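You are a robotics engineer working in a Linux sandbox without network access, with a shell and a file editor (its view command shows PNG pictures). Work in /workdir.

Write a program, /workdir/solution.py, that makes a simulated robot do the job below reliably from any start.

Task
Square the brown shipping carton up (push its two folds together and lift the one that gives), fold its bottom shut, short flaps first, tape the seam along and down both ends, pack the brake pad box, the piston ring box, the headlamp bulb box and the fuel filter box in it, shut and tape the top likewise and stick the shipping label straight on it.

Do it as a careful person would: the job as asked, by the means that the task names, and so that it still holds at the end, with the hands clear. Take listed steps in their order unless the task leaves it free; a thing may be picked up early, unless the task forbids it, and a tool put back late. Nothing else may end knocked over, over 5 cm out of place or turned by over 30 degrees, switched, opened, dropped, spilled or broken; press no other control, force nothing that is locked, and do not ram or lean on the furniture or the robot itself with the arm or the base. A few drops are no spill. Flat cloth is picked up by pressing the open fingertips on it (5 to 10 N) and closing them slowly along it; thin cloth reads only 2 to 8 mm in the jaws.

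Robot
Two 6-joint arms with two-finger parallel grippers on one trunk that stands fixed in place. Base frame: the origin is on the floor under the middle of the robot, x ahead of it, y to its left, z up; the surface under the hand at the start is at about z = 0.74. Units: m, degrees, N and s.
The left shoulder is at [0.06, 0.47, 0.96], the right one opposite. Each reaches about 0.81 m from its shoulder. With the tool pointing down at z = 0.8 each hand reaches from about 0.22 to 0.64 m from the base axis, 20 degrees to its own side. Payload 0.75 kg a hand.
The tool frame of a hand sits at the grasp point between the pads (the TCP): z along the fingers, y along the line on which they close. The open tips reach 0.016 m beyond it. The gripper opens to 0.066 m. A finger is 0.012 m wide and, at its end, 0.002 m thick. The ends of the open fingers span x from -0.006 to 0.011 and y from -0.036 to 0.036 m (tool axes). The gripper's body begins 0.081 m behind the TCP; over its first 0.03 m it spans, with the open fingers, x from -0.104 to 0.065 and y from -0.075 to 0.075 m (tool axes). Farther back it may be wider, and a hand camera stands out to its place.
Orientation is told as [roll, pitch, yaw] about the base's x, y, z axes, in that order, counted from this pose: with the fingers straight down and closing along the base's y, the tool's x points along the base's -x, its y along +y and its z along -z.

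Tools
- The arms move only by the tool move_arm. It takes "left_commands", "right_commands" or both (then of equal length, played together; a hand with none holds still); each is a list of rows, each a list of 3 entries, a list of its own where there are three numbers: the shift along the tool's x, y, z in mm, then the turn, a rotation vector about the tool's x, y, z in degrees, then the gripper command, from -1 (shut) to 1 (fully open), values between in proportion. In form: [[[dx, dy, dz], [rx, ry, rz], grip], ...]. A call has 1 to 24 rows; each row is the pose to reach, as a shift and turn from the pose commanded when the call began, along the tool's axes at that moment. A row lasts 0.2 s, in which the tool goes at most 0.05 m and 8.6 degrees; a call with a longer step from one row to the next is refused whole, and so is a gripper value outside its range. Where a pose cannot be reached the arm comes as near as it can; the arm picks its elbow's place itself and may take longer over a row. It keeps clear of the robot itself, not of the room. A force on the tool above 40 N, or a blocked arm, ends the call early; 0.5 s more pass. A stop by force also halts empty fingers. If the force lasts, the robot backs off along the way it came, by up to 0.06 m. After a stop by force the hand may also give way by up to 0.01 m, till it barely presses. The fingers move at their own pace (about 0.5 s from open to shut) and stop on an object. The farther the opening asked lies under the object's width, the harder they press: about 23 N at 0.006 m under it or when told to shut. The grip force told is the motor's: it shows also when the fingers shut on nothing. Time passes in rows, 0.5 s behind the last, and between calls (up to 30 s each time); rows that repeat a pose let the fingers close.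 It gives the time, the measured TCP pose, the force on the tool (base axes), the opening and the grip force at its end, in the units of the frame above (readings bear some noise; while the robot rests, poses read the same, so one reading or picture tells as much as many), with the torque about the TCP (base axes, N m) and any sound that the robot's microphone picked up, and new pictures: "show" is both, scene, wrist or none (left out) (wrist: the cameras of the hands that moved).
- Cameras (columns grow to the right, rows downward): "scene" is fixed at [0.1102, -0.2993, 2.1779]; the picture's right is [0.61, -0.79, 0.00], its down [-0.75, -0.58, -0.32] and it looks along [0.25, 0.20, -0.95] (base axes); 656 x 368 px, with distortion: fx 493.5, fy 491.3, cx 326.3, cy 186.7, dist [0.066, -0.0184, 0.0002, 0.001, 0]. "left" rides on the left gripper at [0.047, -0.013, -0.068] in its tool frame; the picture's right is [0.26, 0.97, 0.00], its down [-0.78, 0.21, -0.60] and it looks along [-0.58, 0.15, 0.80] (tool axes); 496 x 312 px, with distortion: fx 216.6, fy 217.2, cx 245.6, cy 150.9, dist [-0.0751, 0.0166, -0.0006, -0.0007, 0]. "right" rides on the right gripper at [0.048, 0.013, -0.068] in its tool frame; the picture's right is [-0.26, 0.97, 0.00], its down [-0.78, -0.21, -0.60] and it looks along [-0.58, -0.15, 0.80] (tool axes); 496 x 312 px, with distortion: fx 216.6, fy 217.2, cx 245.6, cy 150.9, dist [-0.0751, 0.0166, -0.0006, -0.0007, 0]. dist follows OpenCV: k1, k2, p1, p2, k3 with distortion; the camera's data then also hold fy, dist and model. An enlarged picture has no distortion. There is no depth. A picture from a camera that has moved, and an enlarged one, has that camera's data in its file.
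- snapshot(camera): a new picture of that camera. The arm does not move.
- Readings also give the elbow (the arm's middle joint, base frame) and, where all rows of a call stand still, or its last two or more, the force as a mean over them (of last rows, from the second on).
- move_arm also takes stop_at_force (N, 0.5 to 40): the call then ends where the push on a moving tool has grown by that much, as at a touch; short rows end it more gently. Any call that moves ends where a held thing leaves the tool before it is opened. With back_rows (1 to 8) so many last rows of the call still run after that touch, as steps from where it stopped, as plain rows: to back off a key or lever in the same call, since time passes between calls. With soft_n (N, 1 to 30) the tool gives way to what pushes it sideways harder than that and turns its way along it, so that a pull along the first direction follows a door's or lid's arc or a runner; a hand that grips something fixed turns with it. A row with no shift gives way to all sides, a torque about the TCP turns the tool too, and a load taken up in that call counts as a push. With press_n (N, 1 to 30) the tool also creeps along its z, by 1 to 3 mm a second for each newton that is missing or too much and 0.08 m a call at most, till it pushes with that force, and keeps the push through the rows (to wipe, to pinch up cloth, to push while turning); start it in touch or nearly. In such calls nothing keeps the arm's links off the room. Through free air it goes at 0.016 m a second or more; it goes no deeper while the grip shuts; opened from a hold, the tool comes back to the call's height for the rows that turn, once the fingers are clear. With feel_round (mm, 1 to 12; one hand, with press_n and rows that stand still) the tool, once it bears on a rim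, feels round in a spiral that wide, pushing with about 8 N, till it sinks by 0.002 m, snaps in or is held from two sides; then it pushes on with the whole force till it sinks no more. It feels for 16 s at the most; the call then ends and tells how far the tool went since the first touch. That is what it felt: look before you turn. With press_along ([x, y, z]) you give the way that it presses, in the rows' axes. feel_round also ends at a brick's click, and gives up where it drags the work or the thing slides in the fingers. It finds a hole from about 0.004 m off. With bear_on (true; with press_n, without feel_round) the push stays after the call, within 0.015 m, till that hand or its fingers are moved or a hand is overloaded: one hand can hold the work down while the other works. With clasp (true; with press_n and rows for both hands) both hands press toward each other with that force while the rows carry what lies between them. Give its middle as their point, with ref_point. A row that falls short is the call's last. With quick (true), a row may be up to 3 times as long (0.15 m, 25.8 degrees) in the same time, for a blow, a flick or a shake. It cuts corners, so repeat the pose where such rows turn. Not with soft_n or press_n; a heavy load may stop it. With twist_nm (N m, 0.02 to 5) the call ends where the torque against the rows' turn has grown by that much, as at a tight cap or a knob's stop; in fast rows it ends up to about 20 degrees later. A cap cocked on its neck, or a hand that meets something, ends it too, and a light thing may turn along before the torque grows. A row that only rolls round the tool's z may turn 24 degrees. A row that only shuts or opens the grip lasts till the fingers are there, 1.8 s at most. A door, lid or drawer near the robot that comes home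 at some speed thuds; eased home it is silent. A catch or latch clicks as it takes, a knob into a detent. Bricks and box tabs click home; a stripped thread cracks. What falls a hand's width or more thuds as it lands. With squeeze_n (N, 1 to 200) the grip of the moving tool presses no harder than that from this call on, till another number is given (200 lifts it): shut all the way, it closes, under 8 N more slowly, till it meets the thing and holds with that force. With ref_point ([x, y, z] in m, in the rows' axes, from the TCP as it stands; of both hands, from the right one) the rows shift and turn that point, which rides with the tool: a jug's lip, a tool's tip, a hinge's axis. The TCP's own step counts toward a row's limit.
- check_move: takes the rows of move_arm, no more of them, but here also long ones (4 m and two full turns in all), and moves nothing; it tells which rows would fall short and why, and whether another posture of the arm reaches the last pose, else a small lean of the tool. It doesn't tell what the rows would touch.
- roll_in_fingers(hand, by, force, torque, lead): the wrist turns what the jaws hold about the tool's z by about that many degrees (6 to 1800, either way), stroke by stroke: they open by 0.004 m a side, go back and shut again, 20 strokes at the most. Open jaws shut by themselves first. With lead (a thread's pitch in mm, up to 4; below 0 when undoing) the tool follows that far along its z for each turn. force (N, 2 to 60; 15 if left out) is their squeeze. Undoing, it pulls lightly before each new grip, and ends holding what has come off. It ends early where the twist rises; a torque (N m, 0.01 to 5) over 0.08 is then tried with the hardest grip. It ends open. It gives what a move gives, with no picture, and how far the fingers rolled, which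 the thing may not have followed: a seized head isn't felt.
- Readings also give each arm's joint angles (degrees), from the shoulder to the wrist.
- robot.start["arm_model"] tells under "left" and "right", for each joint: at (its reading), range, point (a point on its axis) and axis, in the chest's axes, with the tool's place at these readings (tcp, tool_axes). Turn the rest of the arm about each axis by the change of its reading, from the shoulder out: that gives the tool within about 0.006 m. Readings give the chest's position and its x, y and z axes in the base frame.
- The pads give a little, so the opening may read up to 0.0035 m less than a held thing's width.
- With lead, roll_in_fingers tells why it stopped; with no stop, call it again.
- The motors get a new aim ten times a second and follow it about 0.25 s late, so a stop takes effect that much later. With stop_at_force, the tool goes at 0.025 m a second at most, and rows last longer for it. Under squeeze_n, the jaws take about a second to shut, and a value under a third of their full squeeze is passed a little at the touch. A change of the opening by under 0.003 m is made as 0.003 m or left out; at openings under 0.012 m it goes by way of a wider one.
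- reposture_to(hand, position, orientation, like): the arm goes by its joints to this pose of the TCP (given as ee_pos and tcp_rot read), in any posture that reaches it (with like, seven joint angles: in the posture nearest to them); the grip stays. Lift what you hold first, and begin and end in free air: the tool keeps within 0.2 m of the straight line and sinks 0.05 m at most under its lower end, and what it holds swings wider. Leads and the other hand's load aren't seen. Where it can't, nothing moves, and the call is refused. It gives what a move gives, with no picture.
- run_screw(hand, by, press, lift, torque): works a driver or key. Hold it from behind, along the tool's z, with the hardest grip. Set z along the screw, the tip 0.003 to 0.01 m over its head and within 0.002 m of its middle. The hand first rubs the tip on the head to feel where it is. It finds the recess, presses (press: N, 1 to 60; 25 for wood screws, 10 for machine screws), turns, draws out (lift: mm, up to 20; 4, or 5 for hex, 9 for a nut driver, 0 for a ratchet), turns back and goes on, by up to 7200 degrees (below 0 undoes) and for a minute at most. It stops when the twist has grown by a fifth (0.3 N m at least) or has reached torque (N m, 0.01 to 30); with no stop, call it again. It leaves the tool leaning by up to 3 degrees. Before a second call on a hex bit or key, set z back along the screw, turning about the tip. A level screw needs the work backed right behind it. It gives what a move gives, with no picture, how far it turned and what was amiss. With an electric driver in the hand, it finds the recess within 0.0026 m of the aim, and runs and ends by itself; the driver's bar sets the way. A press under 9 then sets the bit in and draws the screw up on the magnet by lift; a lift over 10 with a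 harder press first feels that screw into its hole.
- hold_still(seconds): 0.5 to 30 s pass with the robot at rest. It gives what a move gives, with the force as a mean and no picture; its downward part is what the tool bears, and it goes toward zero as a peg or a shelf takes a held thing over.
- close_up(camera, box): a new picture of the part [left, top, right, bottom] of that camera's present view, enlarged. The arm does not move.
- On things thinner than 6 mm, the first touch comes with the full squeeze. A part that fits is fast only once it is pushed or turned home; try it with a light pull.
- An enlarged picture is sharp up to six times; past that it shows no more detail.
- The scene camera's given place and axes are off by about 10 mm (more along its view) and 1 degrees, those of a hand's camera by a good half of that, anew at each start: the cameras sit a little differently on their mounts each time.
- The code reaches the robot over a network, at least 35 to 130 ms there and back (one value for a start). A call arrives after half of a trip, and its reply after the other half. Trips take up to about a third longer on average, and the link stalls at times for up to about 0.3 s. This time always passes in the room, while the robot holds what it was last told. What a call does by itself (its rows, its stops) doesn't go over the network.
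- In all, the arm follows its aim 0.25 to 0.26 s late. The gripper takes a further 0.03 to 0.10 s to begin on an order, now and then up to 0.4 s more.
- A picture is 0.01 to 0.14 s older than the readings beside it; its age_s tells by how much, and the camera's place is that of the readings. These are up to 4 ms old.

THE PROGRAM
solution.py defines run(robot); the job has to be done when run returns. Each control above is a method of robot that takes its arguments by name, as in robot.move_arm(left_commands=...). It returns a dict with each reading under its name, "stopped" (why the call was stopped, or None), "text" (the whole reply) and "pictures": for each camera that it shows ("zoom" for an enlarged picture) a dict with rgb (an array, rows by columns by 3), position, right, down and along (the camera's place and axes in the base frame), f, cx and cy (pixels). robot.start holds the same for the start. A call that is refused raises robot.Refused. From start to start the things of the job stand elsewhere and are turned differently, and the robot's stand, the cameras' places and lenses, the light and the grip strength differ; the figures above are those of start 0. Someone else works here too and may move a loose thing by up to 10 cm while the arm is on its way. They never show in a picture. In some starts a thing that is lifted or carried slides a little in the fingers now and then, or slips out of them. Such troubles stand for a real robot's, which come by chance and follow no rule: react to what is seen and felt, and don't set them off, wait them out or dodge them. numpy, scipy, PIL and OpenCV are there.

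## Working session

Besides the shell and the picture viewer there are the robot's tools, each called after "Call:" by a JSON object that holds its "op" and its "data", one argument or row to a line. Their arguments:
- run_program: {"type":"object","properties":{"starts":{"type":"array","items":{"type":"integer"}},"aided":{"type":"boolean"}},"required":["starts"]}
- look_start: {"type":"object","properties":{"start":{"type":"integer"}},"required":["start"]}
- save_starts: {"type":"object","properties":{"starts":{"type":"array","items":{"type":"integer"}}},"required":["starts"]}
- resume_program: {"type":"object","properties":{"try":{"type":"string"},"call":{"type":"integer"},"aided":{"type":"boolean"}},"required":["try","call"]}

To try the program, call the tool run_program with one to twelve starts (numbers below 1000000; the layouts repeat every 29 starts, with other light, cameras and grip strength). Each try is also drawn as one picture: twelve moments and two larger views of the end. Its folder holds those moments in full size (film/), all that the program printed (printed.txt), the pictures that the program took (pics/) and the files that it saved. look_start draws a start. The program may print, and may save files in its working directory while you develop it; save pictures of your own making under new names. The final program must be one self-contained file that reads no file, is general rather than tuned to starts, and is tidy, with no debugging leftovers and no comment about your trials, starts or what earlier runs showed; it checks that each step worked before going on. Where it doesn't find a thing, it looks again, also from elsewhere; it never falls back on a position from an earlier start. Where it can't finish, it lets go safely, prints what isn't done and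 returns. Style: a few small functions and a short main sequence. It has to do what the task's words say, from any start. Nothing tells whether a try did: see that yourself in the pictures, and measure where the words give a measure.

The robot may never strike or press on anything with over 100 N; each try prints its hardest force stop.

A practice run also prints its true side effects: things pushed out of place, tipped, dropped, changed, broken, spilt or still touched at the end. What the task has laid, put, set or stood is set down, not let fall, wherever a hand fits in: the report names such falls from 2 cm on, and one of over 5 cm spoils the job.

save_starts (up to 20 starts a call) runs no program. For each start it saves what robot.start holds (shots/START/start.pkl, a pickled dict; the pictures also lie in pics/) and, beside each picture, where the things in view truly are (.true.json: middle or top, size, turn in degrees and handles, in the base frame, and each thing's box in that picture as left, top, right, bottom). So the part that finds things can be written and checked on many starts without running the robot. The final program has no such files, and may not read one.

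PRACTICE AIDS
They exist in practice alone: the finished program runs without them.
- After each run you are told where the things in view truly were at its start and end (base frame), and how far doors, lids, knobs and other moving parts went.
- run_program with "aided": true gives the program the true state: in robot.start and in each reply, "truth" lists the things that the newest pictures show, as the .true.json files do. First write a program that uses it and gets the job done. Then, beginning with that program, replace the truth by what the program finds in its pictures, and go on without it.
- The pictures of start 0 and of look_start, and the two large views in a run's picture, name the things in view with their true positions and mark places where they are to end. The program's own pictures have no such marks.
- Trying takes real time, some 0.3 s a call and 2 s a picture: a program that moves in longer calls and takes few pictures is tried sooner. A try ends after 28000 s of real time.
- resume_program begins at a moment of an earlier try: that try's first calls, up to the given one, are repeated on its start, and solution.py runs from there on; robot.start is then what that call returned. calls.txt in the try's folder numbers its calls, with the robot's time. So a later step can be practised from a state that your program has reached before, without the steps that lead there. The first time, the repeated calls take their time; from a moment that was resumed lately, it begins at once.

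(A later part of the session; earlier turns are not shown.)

```bash
cd /workdir && ls && wc -l src/*.py && cat src/core.py
```

```text
__pycache__
b.py
br.py
dry.py
dry2.py
e1.py
e10.py
e11.py
e12.py
e13.py
e14.py
e15.py
e16.py
e17.py
e18.py
e19.py
e2.py
e20.py
e21.py
e3.py
e4.py
e5.py
e6.py
e7.py
e8.py
e9.py
k1.py
k2.py
lay.py
lg.sh
lib.py
mk.sh
mont.py
pics
rect.py
rooms.py
runs
shots
solution.py
src
start0
v
x1.py
x2.py
x3.py
  327 src/core.py
  140 src/dev.py
  282 src/job.py
   56 src/things.py
  805 total
"""Squares up a shipping carton, tapes its bottom, packs it, tapes its top and labels it.

Lengths are in metres, angles in degrees and poses are 4 x 4 matrices in the base frame.
A hand's pose is that of the point between its fingertips.
"""
from dataclasses import dataclass, replace
from itertools import cycle, groupby, product

import cv2
import numpy as np
from numpy.linalg import inv, norm
from scipy.spatial.transform import Rotation

X, Y, Z = np.eye(3)
LEFT, RIGHT = 'left', 'right'
SIDE = {LEFT: 1, RIGHT: -1}
SHUT, OPEN = -1.0, 1.0
TABLE = 0.74
DOWN = np.diag([-1.0, 1.0, -1.0])


class Trouble(Exception):
    """A step did not go as it should."""


# ---------------------------------------------------------------- geometry

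def vec(*values):
    return np.array(values, float)


def unit(v):
    return v / norm(v)


def heading(az):
    return vec(np.cos(np.radians(az)), np.sin(np.radians(az)), 0)


def azimuth(v):
    return np.degrees(np.arctan2(v[1], v[0]))


def wrapped(angle, period=360):
    return (angle + period / 2) % period - period / 2


def turn(axis, angle):
    return cv2.Rodrigues(unit(axis) * np.radians(angle))[0]


def turn_vector(rotation):
    return Rotation.from_matrix(rotation).as_rotvec(degrees=True)


def lean(az, tilt, roll=0):
    """Fingers `tilt` off straight down toward `az`; with no roll they close level, camera below."""
    return turn(Z, az) @ turn(Y, -tilt) @ DOWN @ turn(Z, roll)


def pose(point, rotation=np.eye(3)):
    frame = np.eye(4)
    frame[:3, :3], frame[:3, 3] = rotation, point
    return frame


def at(frame, points):
    return np.asarray(points, float) @ frame[:3, :3].T + frame[:3, 3]


def shifted(frame, shift):
    return pose(frame[:3, 3] + shift, frame[:3, :3])


def backed(frame, distance):
    return shifted(frame, -distance * frame[:3, 2])


def blend(a, b, share):
    rotation = cv2.Rodrigues(np.radians(turn_vector(a[:3, :3].T @ b[:3, :3])) * share)[0]
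    return pose(a[:3, 3] + share * (b[:3, 3] - a[:3, 3]), a[:3, :3] @ rotation)


def apart(a, b):
    return norm(a[:3, 3] - b[:3, 3]), norm(turn_vector(a[:3, :3].T @ b[:3, :3]))


def sweep(first, last, step=10):
    return np.linspace(first, last, int(abs(last - first) / step) + 2)


def box_distance(points, frame, half):
    beyond = np.abs(at(inv(frame), points)) - half
    return norm(np.maximum(beyond, 0), axis=-1) + np.minimum(beyond.max(-1), 0)


# ---------------------------------------------------------------- the arms

SHOULDER = {hand: vec(0.06, 0.47 * side, 0.96) for hand, side in SIDE.items()}
UPPER_ARM, FOREARM, HAND, TIP, REACH = vec(0.06, 0, 0.3), 0.3, 0.216, 0.016, 0.595
LOWEST, HIGHEST = vec(-175, -104, 2, -175, -105, -175), vec(175, 70, 178, 175, 126, 175)
STIFFNESS = vec(80, 210, 210, 25, 80, 8)  # N m per radian
SAG, MOST_GIVE = 0.006, 0.062
HAND_BALLS = np.array([(0, y, z, r) for y, z, r in ((0, -0.16, 0.04), (0, -0.216, 0.04))]
                      + [(0, s * y, z, r) for s in (-1, 1) for y, z, r in
                         ((0.03, -0.008, 0.008), (0.03, -0.055, 0.02), (0.055, -0.118, 0.028))]
                      + [(-0.08, 0, -0.115, 0.028), (0.04, 0, -0.115, 0.028)])


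def joint_frames(hand, joints):
    """Each joint's axis and a point on it, and the hand's pose."""
    roll = -SIDE[hand] * Z
    point, rotation, axes, points = SHOULDER[hand], np.eye(3), [], []
    links = (0 * Z, UPPER_ARM, FOREARM * Z, 0 * Z, 0 * Z, HAND * Z)
    for angle, axis, link in zip(joints, (roll, Y, Y, roll, Y, roll), links):
        axes.append(rotation @ axis)
        points.append(point)
        rotation = rotation @ turn(axis, angle)
        point = point + rotation @ link
    return np.array(axes), np.array(points), pose(point, rotation)


def arm_balls(hand, joints):
    """Centres and radii of balls that fill the arm."""
    _, points, frame = joint_frames(hand, joints)
    links = np.vstack([np.linspace(points[k], points[k + 1], 6) for k in (1, 2)])
    return np.vstack([links, at(frame, HAND_BALLS[:, :3])]), np.r_[[0.045] * len(links), HAND_BALLS[:, 3]]


def postures(hand, frame):
    """Both sets of joint angles that give this pose."""
    side, upper = SIDE[hand], norm(UPPER_ARM)
    wrist = frame[:3, 3] - HAND * frame[:3, 2] - SHOULDER[hand]
    span = min(norm(wrist), upper + FOREARM - 1e-6)
    rise = np.arctan2(norm(wrist[:2]), wrist[2]) - np.arccos((upper ** 2 + span ** 2 - FOREARM ** 2) / (2 * upper * span))
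    bend = np.arccos((span ** 2 - upper ** 2 - FOREARM ** 2) / (2 * upper * FOREARM))
    crank = np.arctan2(UPPER_ARM[0], UPPER_ARM[2])
    arm = vec(-side * azimuth(wrist), np.degrees(rise - crank), np.degrees(bend + crank))
    rest = (turn(Z, azimuth(wrist)) @ turn(Y, arm[1] + arm[2])).T @ frame[:3, :3]
    first, last = -side * azimuth(rest[:, 2]), -side * azimuth(rest[2] * vec(-1, 1, 1))
    pitch = np.degrees(np.arccos(np.clip(rest[2, 2], -1, 1)))
    return np.r_[arm, first, pitch, last], np.r_[arm, wrapped(first + 180), -pitch, wrapped(last + 180)]


def following(hand, frame, joints):
    """The posture for this pose that a smooth move from these joint angles ends in."""
    return joints + min((wrapped(other - joints) for other in postures(hand, frame)), key=norm)


def joint_room(hand, path, joints):
    """How far the joints stay from their limits along a path begun in this posture."""
    room = np.inf
    for a, b in zip(path[:1] + path, path):
        for share in np.linspace(0, 1, int(apart(a, b)[1] / 15) + 2)[1:]:
            joints = following(hand, blend(a, b, share), joints)
            room = min(room, *(joints - LOWEST), *(HIGHEST - joints))
    return room


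def within_reach(hand, frame):
    """The pose, leant about the fingertips toward the shoulder as far as the arm's length and swing call for."""
    axis, best, least = np.cross(SHOULDER[hand] - frame[:3, 3], frame[:3, 2]), frame, np.inf
    for angle in range(60):
        leant = pose(frame[:3, 3], turn(axis, angle) @ frame[:3, :3])
        stretch = norm(backed(leant, HAND)[:3, 3] - SHOULDER[hand]) - REACH
        excess = 1000 * max(stretch, 0) + max(postures(hand, leant)[0][1] + 4 - HIGHEST[1], 0)
        if excess >= least:
            break
        best, least = leant, excess
    return best


def raised(joints, angle):
    """The posture lifted at the shoulder, but not so far that the wrist comes over it."""
    wrist = turn(Y, joints[1]) @ (UPPER_ARM + turn(Y, joints[2]) @ Z * FOREARM)
    return joints - vec(0, np.clip(np.degrees(np.arctan2(wrist[0], wrist[2])) - 25, 0, angle), 0, 0, 0, 0)


def between(route):
    """Postures a few degrees apart along a way through these."""
    return route[:1] + [joints for a, b in zip(route, route[1:])
                        for joints in np.linspace(a, b, int(np.ceil(np.abs(b - a).max() / 6)) + 1)[1:]]


class Arms:
    """Moves the hands along paths of poses and keeps track of what they were told."""

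    def __init__(self, robot):
        self.robot, self.reading, self.heard = robot, robot.start, ''
        self.grips = {hand: OPEN for hand in SIDE}
        self.aim = {hand: self.pose(hand) for hand in SIDE}
        self.lag = {hand: SAG * Z for hand in SIDE}
        self.obstacles = {}

    def pose(self, hand):
        rotation = Rotation.from_euler('xyz', self.reading[hand + '_tcp_rot'], degrees=True).as_matrix()
        return backed(pose(self.reading[hand + '_ee_pos'], rotation @ DOWN), -TIP)

    def joints(self, hand):
        return np.delete(self.reading[hand + '_joint angles'], 2).astype(float)

    def opening(self, hand):
        return self.reading[hand + '_finger_gap']

    def goal(self, hand):
        return shifted(self.aim[hand], -self.lag[hand])

    def call(self, name, hands, **arguments):
        self.reading = getattr(self.robot, name)(**arguments)
        self.heard += ' '.join(line for line in self.reading['text'].splitlines() if line.startswith('heard'))
        if self.reading['stopped']:
            self.aim.update({hand: self.pose(hand) for hand in hands})
            raise Trouble(self.reading['stopped'])

    def play(self, rows):
        """Sends one pose for each row and hand."""
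        for first in range(0, len(next(iter(rows.values()))), 24):
            commands = {}
            for hand, frames in rows.items():
                start = inv(backed(self.aim[hand], TIP))
                steps = [start @ backed(frame, TIP) for frame in frames[first:first + 24]]
                commands[hand + '_commands'] = [
                    [(1000 * step[:3, 3]).tolist(), turn_vector(step[:3, :3]).tolist(), self.grips[hand]] for step in steps]
                self.aim[hand] = frames[first:first + 24][-1]
            self.call('move_arm', rows, **commands)

    def move(self, paths, speed=0.15, spin=35):
        """Follows a pose or a list of poses for each hand named; two lists go in step."""
        paths = {hand: [self.aim[hand]] + [within_reach(hand, shifted(frame, self.lag[hand]))
                                           for frame in np.reshape(path, (-1, 4, 4))] for hand, path in paths.items()}
        rows = {hand: [] for hand in paths}
        for k in range(1, len(next(iter(paths.values())))):
            seconds = max(max(np.divide(apart(path[k - 1], path[k]), (speed, spin))) for path in paths.values())
            count = max(1, int(np.ceil(seconds / 0.2)))
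            for hand, path in paths.items():
                rows[hand] += [blend(path[k - 1], path[k], (row + 1) / count) for row in range(count)]
        self.play(rows)

    def shift(self, shifts, speed=0.15):
        self.move({hand: shifted(self.goal(hand), shift) for hand, shift in shifts.items()}, speed)

    def reach(self, paths, speed=0.12, tolerance=0.002):
        """Moves through free air and then makes up for the sag and friction of the joints."""
        self.move(paths, speed)
        goals = {hand: self.goal(hand) for hand in paths}
        for _ in range(3):
            errors = {hand: goal[:3, 3] - self.pose(hand)[:3, 3] for hand, goal in goals.items()}
            errors = {hand: error for hand, error in errors.items() if norm(error) > tolerance}
            if not errors:
                break
            for hand, error in errors.items():
                self.lag[hand] = np.clip(self.lag[hand] + 0.8 * error, (-0.015, -0.015, -0.001), (0.015, 0.015, 0.025))
            self.move({hand: goals[hand] for hand in errors})

    def touch(self, frames):
        """Sets fingertips down on what lies at these poses and gives the heights at which they came to rest."""
        for hand in frames:
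            self.lag[hand][2] = SAG
        self.move({hand: self.pushing(hand, frame, -7 * Z) for hand, frame in frames.items()}, 0.03)
        return {hand: self.pose(hand)[2, 3] for hand in frames}

    def wait(self, seconds):
        self.play({hand: [self.aim[hand]] * round(seconds / 0.2) for hand in SIDE})

    def withdraw(self):
        """Lifts both hands off whatever they were at."""
        for hand in SIDE:
            frame = self.pose(hand)
            self.move({hand: shifted(frame, np.clip(TABLE + 0.3 - frame[2, 3], 0, 0.1) * Z)}, 0.1)

    def pushing(self, hand, frame, force):
        """The pose to aim for so that the soft joints push with this force at `frame`."""
        axes, points, _ = joint_frames(hand, following(hand, frame, self.joints(hand)))
        levers = np.cross(axes, frame[:3, 3] - points)
        give = levers @ force / STIFFNESS
        give *= min(1, MOST_GIVE / (norm(give @ levers) + 1e-9))
        return pose(frame[:3, 3] + give @ levers, cv2.Rodrigues(give @ axes)[0] @ frame[:3, :3])

    def grip(self, grips, rows=3):
        self.grips.update({hand: float(grip) for hand, grip in grips.items()})
        self.play({hand: [self.aim[hand]] * rows for hand in grips})

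    def clearance(self, hand, route):
        """The least room between the arm and its surroundings on a way through these postures."""
        centres, radii = (np.concatenate(part) for part in zip(*(arm_balls(hand, joints) for joints in between(route))))
        other = LEFT if hand == RIGHT else RIGHT
        others, other_radii = arm_balls(other, self.joints(other))
        room = [box_distance(centres, *box) for box in self.obstacles.values()]
        room.append((norm(centres[:, None] - others, axis=-1) - other_radii).min(1))
        return (np.min(room, axis=0) - radii).min()

    def reposture(self, hand, joints):
        frame = joint_frames(hand, joints)[2]
        angles = Rotation.from_matrix(frame[:3, :3] @ DOWN).as_euler('xyz', degrees=True)
        try:
            self.call('reposture_to', [hand], hand=hand, position=backed(frame, TIP)[:3, 3].tolist(),
                      orientation=angles.tolist(), like=np.insert(joints, 2, 0).tolist())
        except self.robot.Refused as refusal:
            raise Trouble(str(refusal))
        self.aim[hand] = frame

    def swing(self, hand, goal):
        """Goes by the joints to a posture, lifting the arm over what lies between."""
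        start = self.joints(hand)
        if np.allclose(start, goal):
            return
        enough = min(0.04, self.clearance(hand, [start]), self.clearance(hand, [goal])) - 0.004
        best, room = None, -np.inf
        for up, down in sorted(product((0, 12, 25, 40, 60), repeat=2), key=sum):
            route = [start, raised(start, up), raised(goal, down), goal]
            if room < enough and (found := self.clearance(hand, route)) > room:
                best, room = route, found
        self.lag[hand] = SAG * Z
        # Rows cannot steer the wrist where it is straight, so that stretch is left to the joints.
        for straight, stretch in groupby(between(best)[1:], key=lambda joints: abs(joints[4]) < 15):
            stretch = list(stretch)
            if straight:
                for joints in stretch[::-6][::-1]:
                    self.reposture(hand, joints)
            else:
                self.move({hand: [joint_frames(hand, joints)[2] for joints in stretch]}, 0.24, 42)

    def travel(self, hand, *path):
        """Goes to the start of a path, in the posture from which all of it can be followed."""
        path = [within_reach(hand, frame) for frame in path]
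        self.swing(hand, max(postures(hand, path[0]), key=lambda joints: min(joint_room(hand, path, joints), 12)
                             - 0.01 * norm(joints - self.joints(hand))))
```

```bash
cd /workdir && cat src/things.py src/job.py
```

```text
# ---------------------------------------------------------------- the things

# For each flap: the way out from the carton's middle, and the hinge's distance and height from it.
NEAR, FAR, RIGHT_FLAP, LEFT_FLAP = range(4)
HINGES = ((-X, 0.122, 0.047), (X, 0.122, 0.047), (-Y, 0.087, 0.051), (Y, 0.087, 0.051))
FLAP, FACE, FLOOR = 0.086, 0.053, -0.045
BOARD = TABLE + 0.009
GOODS = {'headlamp bulb box': vec(0.078, 0.04, 0.04), 'fuel filter box': vec(0.088, 0.038, 0.038),
         'brake pad box': vec(0.085, 0.052, 0.03), 'piston ring box': vec(0.075, 0.055, 0.022)}
# The gun's frame lies in its roller, with x from the handle to the roller and z up when it lies on its side.
GUN_HANDLE = vec(-0.234, 0.035, 0)


@dataclass(frozen=True)
class Carton:
    """The carton, with the end that is worked on up or, when it lies, toward the robot."""
    x: float
    y: float
    az: float
    shear: float = 90
    lying: bool = False
    based: bool = False  # whether the other end is shut
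    flaps: tuple = (0, 0, 0, 0)

    @property
    def level(self):
        """The frame in its middle with x along the seam and z up."""
        height = 0.004 + 0.085 * np.sin(np.radians(self.shear)) if self.lying else FACE if self.based else 0.137
        return pose(vec(self.x, self.y, TABLE + height), turn(Z, self.az))

    @property
    def frame(self):
        """The frame in its middle with x along the seam and z toward the end that is worked on."""
        return self.level @ pose(0 * Z, turn(X, -90 * self.lying))

    @property
    def half_length(self):
        return 0.124 + 0.085 * abs(np.cos(np.radians(self.shear)))

    def point(self, along, across, up):
        return at(self.level, (along, across, up))

    def on_flap(self, flap, angle, radius, off=0.0):
        """A point this far from a flap's hinge and `off` its outer face, were it folded by this angle."""
        out, distance, height = HINGES[flap]
        along, across = (turn(np.cross(out, Z), angle) @ vector for vector in (Z, out))
        return at(self.frame, distance * out + height * Z + radius * along + off * across)

    def bounds(self):
        skew, spread = np.radians(self.shear), FLAP * np.sin(np.radians(max(0, -min(self.flaps))))
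        top = FACE + (0 if min(self.flaps) > 85 else FLAP)
        bottom = FACE + (0 if self.based else FLAP)
        return (backed(self.frame, (bottom - top) / 2),
                vec(self.half_length, 0.004 + 0.085 * np.sin(skew) + spread, (top + bottom) / 2))


# ---------------------------------------------------------------- the job

class Job:
    """The robot and what is known of its things."""

    def __init__(self, robot):
        self.arms, self.sight = Arms(robot), Sight(robot)
        self.carton = self.place = self.gun_home = self.label = self.goods = self.board = None
        self.arms.obstacles = {'table and boards': (pose(vec(0, 0, TABLE)), vec(2, 2, 0.07)),
                               'stand': (pose(vec(-0.1, 0, TABLE)), vec(0.27, 0.6, 0.1)),
                               'back of the table': (pose(vec(0.9, 0, TABLE)), vec(0.2, 1, 0.25))}

    def clear_view(self, frame, half, hands=SIDE):
        """Swings arms aside until they hide nothing of this box from the scene camera."""
        points = at(frame, half * np.array(list(product((-1, 0, 1), repeat=3))))
        for hand in hands:
            now = self.arms.joints(hand)
            choices = [raised(now, up) - vec(out, 0, 0, 0, 0, 0) for out in range(0, int(now[0]) + 80, 12) for up in (0, 15, 35)]
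            choices = [now] + [joints for joints in choices if self.arms.clearance(hand, [joints]) > 0.04]
            self.arms.swing(hand, min(choices, key=lambda joints: self.sight.hidden(points, *arm_balls(hand, joints)).sum()))

    def expect(self, **changes):
        self.carton = replace(self.carton, **changes)
        self.arms.obstacles['carton'] = self.carton.bounds()

    def look(self, hands=SIDE):
        """Measures the carton anew."""
        frame, half = self.carton.bounds()
        self.clear_view(frame, half + 0.01, hands)
        self.carton = self.sight.carton(self.carton)
        self.expect()
        return self.carton

    def until(self, done, action, what, tries=3):
        """Repeats an action until its check passes."""
        for _ in range(tries):
            if done():
                return
            try:
                action()
            except Trouble as trouble:
                print(f'Trying again to {what}: {trouble}')
                self.arms.withdraw()
        if not done():
            raise Trouble(f'could not {what}')


def work_place(gun):
    """A place on the table beside the tape board that both arms reach, side on to the left shoulder."""
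    handle = at(gun, GUN_HANDLE)
    places = [vec(x, y, 0.96) for x in np.arange(max(0.35, handle[0] - 0.015), 0.5, 0.005)
              for y in handle[1] - np.arange(0.235, 0.37, 0.005)]
    best = min(places, key=lambda place: 3 * abs(norm(place - SHOULDER[LEFT]) - 0.555) + 2 * abs(place[0] - 0.39))
    return dict(x=best[0], y=best[1], az=max(36, azimuth(best - SHOULDER[LEFT]) + 95))


def board_under(goods):
    """The frame and half size of the board that the spares stand on in two rows."""
    places = np.array([frame[:3, 3] for frame in goods.values()])
    length = unit((places[:2].mean(0) - places[2:].mean(0)) * (1, 1, 0))
    return pose(places.mean(0) + 0.01 * length, turn(Z, azimuth(length))), vec(0.17, 0.105, 0.05)


def survey(job):
    job.clear_view(pose(vec(0.47, -0.02, TABLE)), vec(0.15, 0.55, 0.02))
    job.carton, job.gun_home, job.label = job.sight.flat_carton(), job.sight.gun(), job.sight.label()
    job.goods = job.sight.goods()
    job.place, job.board = work_place(job.gun_home), board_under(job.goods)
    job.expect()


def to_gun(job, point):
    return GUN_HANDLE[1] - at(inv(job.gun_home), point)[1]


class Squeeze:
    """Where the hands go as the lying carton opens, with its left fold drawn away from the tape gun."""

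    def __init__(self, job):
        self.arms, self.carton = job.arms, job.carton
        self.along = heading(self.carton.az)
        self.pitch = turn(self.along, -12)  # hands in line with the forearms give way less
        self.first = vec(self.carton.x, self.carton.y, TABLE) + self.along * self.carton.half_length
        self.first_room = to_gun(job, self.first)

    def room(self, shear):
        gained = 0.2 * (np.cos(np.radians(max(self.carton.shear, 32))) - np.cos(np.radians(shear)))
        return np.clip(self.first_room + gained, self.first_room, max(self.first_room, 0.22))

    def wall(self, shear):
        return Z * np.sin(np.radians(shear)) - self.along * np.cos(np.radians(shear))

    def left_fold(self, shear):
        return self.first - self.along * (self.room(shear) - self.first_room)

    def push(self, shear):
        """The force on the right fold: toward the left fold at first, then down the wall so that nothing slides."""
        squeeze = np.interp(shear, (20, 34, 45, 60, 72, 84), (18, 14.5, 11, 8, 6, 0))
        bearing = np.interp(shear, (70, 84, 105, 135), (0, 14, 12, 5))
        return (squeeze * unit(0.24 * self.along - 0.17 * self.wall(shear))
                + min(bearing, 4) * self.wall(shear + 90) - bearing * self.wall(shear))

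    def left(self, shear, share=1.0):
        """The left fingertips as a stop: leaning on the table, their front edge is level with the crease."""
        tilt = np.interp(self.room(shear), (0.115, 0.145, 0.17, 0.21), (12, 20, 20, 36))
        risen = np.interp(shear, (20, 40), (0, 1))
        frame = pose(self.left_fold(shear) + 0.003 * self.along + 0.005 * risen * Z, self.pitch @ lean(self.carton.az + 180, tilt))
        return self.arms.pushing(LEFT, frame, -share * self.push(min(shear, 70)) * (1, 1, 0) - 7 * (share > 0) * (1 - risen) * Z)

    def right(self, shear, share=1.0):
        """The flank of the right fingers on the other fold, rolling over it as it rises."""
        fold = self.left_fold(shear) - 0.244 * self.along + 0.17 * self.wall(shear) + 0.008 * Z
        frame = pose(fold, self.pitch @ lean(self.carton.az, np.interp(shear, (30, 80), (14, -35)), 90))
        return self.arms.pushing(RIGHT, frame @ pose((0, -0.005, 0.013)), share * self.push(shear))

    def both(self, shear, share=1.0):
        return {LEFT: self.left(shear, share), RIGHT: self.right(shear, share)}

    def parted(self, shear, gap):
        return {hand: shifted(frame, gap * SIDE[hand] * self.along) for hand, frame in self.both(shear, 0).items()}


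def drag(job, shift):
    """Slides the flat carton lengthwise with the left fingertips."""
    arms, along = job.arms, heading(job.carton.az)
    frame = pose(job.carton.point(0.02, 0, 0.007), lean(job.carton.az + 180, 12))
    arms.grip({LEFT: SHUT}, 1)
    arms.travel(LEFT, shifted(frame, 0.04 * Z))
    arms.touch({LEFT: frame})
    arms.move({LEFT: arms.pushing(LEFT, shifted(frame, shift * along), 4 * np.sign(shift) * along - 7 * Z)}, 0.04)
    arms.move({LEFT: [shifted(frame, shift * along + height * Z) for height in (0.005, 0.05)]})


def best_shift(job):
    """How far the flat carton should slide for a fingertip to fit between each fold and the board beside it."""
    def room(shift):
        left, right = (job.carton.point(shift + side * job.carton.half_length, 0, 0) for side in (1, -1))
        corners = [job.carton.point(shift - job.carton.half_length, across, 0) for across in (-0.137, 0.137)]
        return min((to_gun(job, left) - 0.095) / 3, box_distance(right, *job.board) - 0.025,
                   box_distance(corners, *job.board).min() + 0.005, 0.017) - 0.1 * abs(shift)

    return max(np.arange(-0.06, 0.06, 0.003), key=room)


def squeeze_open(job, gap, rise):
    """Pushes the two folds together, lifts the right one and takes it well past square, since card springs back."""
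    arms, squeeze, start = job.arms, Squeeze(job), job.carton.shear
    along, parted = squeeze.along, squeeze.parted(start, gap)

    def push_to(shears, share=1.0):
        """Gives the distance between the hands afterwards."""
        arms.move(together([squeeze.both(shear, share) for shear in shears]), 0.045, 20)
        span = apart(arms.pose(LEFT), arms.pose(RIGHT))[0]
        if span < norm(0.24 * along - 0.17 * squeeze.wall(shears[-1])) - 0.02:
            raise Trouble('a fingertip slipped off its fold')
        return span

    arms.grip({LEFT: SHUT, RIGHT: SHUT}, 1)
    for hand, frame in parted.items():
        arms.travel(hand, shifted(frame, 0.09 * Z), frame, *(squeeze.both(shear)[hand] for shear in sweep(start, 86)))
    arms.reach(lifted(parted, 0.02))
    if start < 5:
        heights = arms.touch(parted)
        hand = max(heights, key=heights.get)
        if heights[hand] > TABLE + 0.008:
            arms.shift({LEFT: 0.07 * Z, RIGHT: 0.07 * Z})
            drag(job, -0.012 * SIDE[hand])
            raise Trouble('no room for a finger beside a fold')
        arms.lag[RIGHT] += rise * Z
    else:
        arms.reach({RIGHT: parted[RIGHT]})
        arms.touch({LEFT: parted[LEFT]})
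    push_to([start], 0.45)
    if start < 20:
        try:
            flat = push_to([start + 7], 0.55)
            push_to([start + 9])
            if flat - push_to([start + 18, start + 32]) < 0.007:
                raise Trouble('the folds did not give')
        except Trouble:
            arms.move(together([squeeze.both(start + 6, 0.45), lifted(parted, 0.008)]), 0.06)
            raise
        start += 38
    push_to(sweep(min(start, 80), 86, 6))
    away = squeeze.left(86, 0)
    arms.move({LEFT: [shifted(away, 0.03 * along + 0.03 * Z), shifted(away, 0.16 * along + 0.17 * Z)]})
    arms.move({RIGHT: [squeeze.right(shear) for shear in sweep(94, 141)]}, 0.05)
    arms.wait(4.5)
    arms.move({RIGHT: [shifted(squeeze.right(135, 0), height * Z) for height in (0.02, 0.12)]}, 0.05)
    middle = squeeze.left_fold(90) - 0.124 * along
    job.expect(x=middle[0], y=middle[1], shear=90)


def square_up(job):
    gaps, rises = cycle((0.008, 0.008, 0.012, 0.012)), cycle((0, 0.005, 0.009))
    if abs(best_shift(job)) > 0.008:
        drag(job, best_shift(job))
    job.until(lambda: abs(job.look().shear - 90) < 7, lambda: squeeze_open(job, next(gaps), next(rises)),
              'square the carton up', tries=10)


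def turn_up(job):
    """Pinches a short flap of the lying carton and stands it at the work place, that end up."""
    arms, carton = job.arms, job.carton
    goal = replace(carton, lying=False, **job.place)
    pinch = pose(carton.on_flap(NEAR, carton.flaps[NEAR], FLAP - 0.03))
    pinch = inv(carton.frame) @ pose(pinch[:3, 3] + 0.02 * Z, lean(carton.az - 90, 45))
    lifted, above = shifted(carton.frame, 0.06 * Z), shifted(goal.frame, 0.04 * Z)
    way = [shifted(blend(lifted, above, share), 0.045 * np.sin(np.pi * share) * Z) @ pinch for share in np.linspace(0, 1, 9)]
    arms.grip({RIGHT: 0.4}, 1)
    arms.travel(RIGHT, backed(carton.frame @ pinch, 0.08), *way)
    arms.reach({RIGHT: backed(carton.frame @ pinch, 0.055)})
    arms.reach({RIGHT: carton.frame @ pinch}, 0.08)
    arms.grip({RIGHT: SHUT})
    arms.move({RIGHT: way}, 0.1, 30)
    arms.move({RIGHT: shifted(goal.frame @ pinch, 0.003 * Z)}, 0.04)
    arms.grip({RIGHT: 0.2})
    arms.move({RIGHT: backed(arms.goal(RIGHT), 0.08)})
    job.expect(lying=False, **job.place)


def stand_up(job):
    job.until(lambda: not job.look().lying, lambda: turn_up(job), 'stand the carton up')


def on_long_flaps(carton, angle, radius=0.06):
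    return {LEFT: pose(carton.on_flap(LEFT_FLAP, angle, radius), lean(carton.az - 90, 30, 0)),
            RIGHT: pose(carton.on_flap(RIGHT_FLAP, angle, radius), lean(carton.az + 35, 45, 0))}


def together(steps):
    return {hand: [step[hand] for step in steps] for hand in SIDE}


def lifted(frames, height):
    return {hand: shifted(frame, height * Z) for hand, frame in frames.items()}


def sweep_flaps(job, steps, grip, lift=0.07):
    """Lowers both hands to the first of these pairs of poses and takes them through the rest."""
    arms = job.arms
    arms.grip({LEFT: grip, RIGHT: grip}, 1)
    for hand, path in together(steps).items():
        arms.travel(hand, shifted(path[0], lift * Z), *path)
    arms.reach(steps[0])
    arms.move(together(steps[1:]), 0.08)


def bend_out(job):
    """Bends both long flaps outward, to make room for a hand between them."""
    carton = job.carton
    start = max(carton.flaps[2:]) + 25
    sweep_flaps(job, [on_long_flaps(carton, angle, 0.055) for angle in sweep(start, -50)], SHUT)
    job.arms.move(together([on_long_flaps(carton, -20, 0.07), lifted(on_long_flaps(carton, 0, 0.07), 0.06)]), 0.1)
    job.expect(flaps=(*carton.flaps[:2], -22, -22))


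def spread(job):
    job.until(lambda: max(job.look().flaps[2:]) < -12, lambda: bend_out(job), 'spread the long flaps')


def bend_in(job):
    """Pushes both short flaps in at once, so that the carton stays put, and on until they spring back level."""
    carton = job.carton

    def hands(angle):
        tilt = np.interp(angle, (110, 165), (22, 4))
        return {LEFT: pose(carton.on_flap(FAR, angle, 0.055, 0.008), lean(carton.az + 180, tilt, 180)),
                RIGHT: pose(carton.on_flap(NEAR, angle, 0.055, 0.013), lean(carton.az, tilt))}

    sweep_flaps(job, [hands(angle) for angle in sweep(min(carton.flaps[:2]) - 15, 170)], 0.4)
    job.arms.move(together([hands(120), hands(90), lifted(hands(90), 0.13)]), 0.1)
    job.expect(flaps=(90, 90, *carton.flaps[2:]))


def fold_short_flaps(job):
    job.until(lambda: min(job.look().flaps[:2]) > 85, lambda: bend_in(job), 'fold the short flaps')


STEPS = (survey, square_up, stand_up, spread, fold_short_flaps)
```

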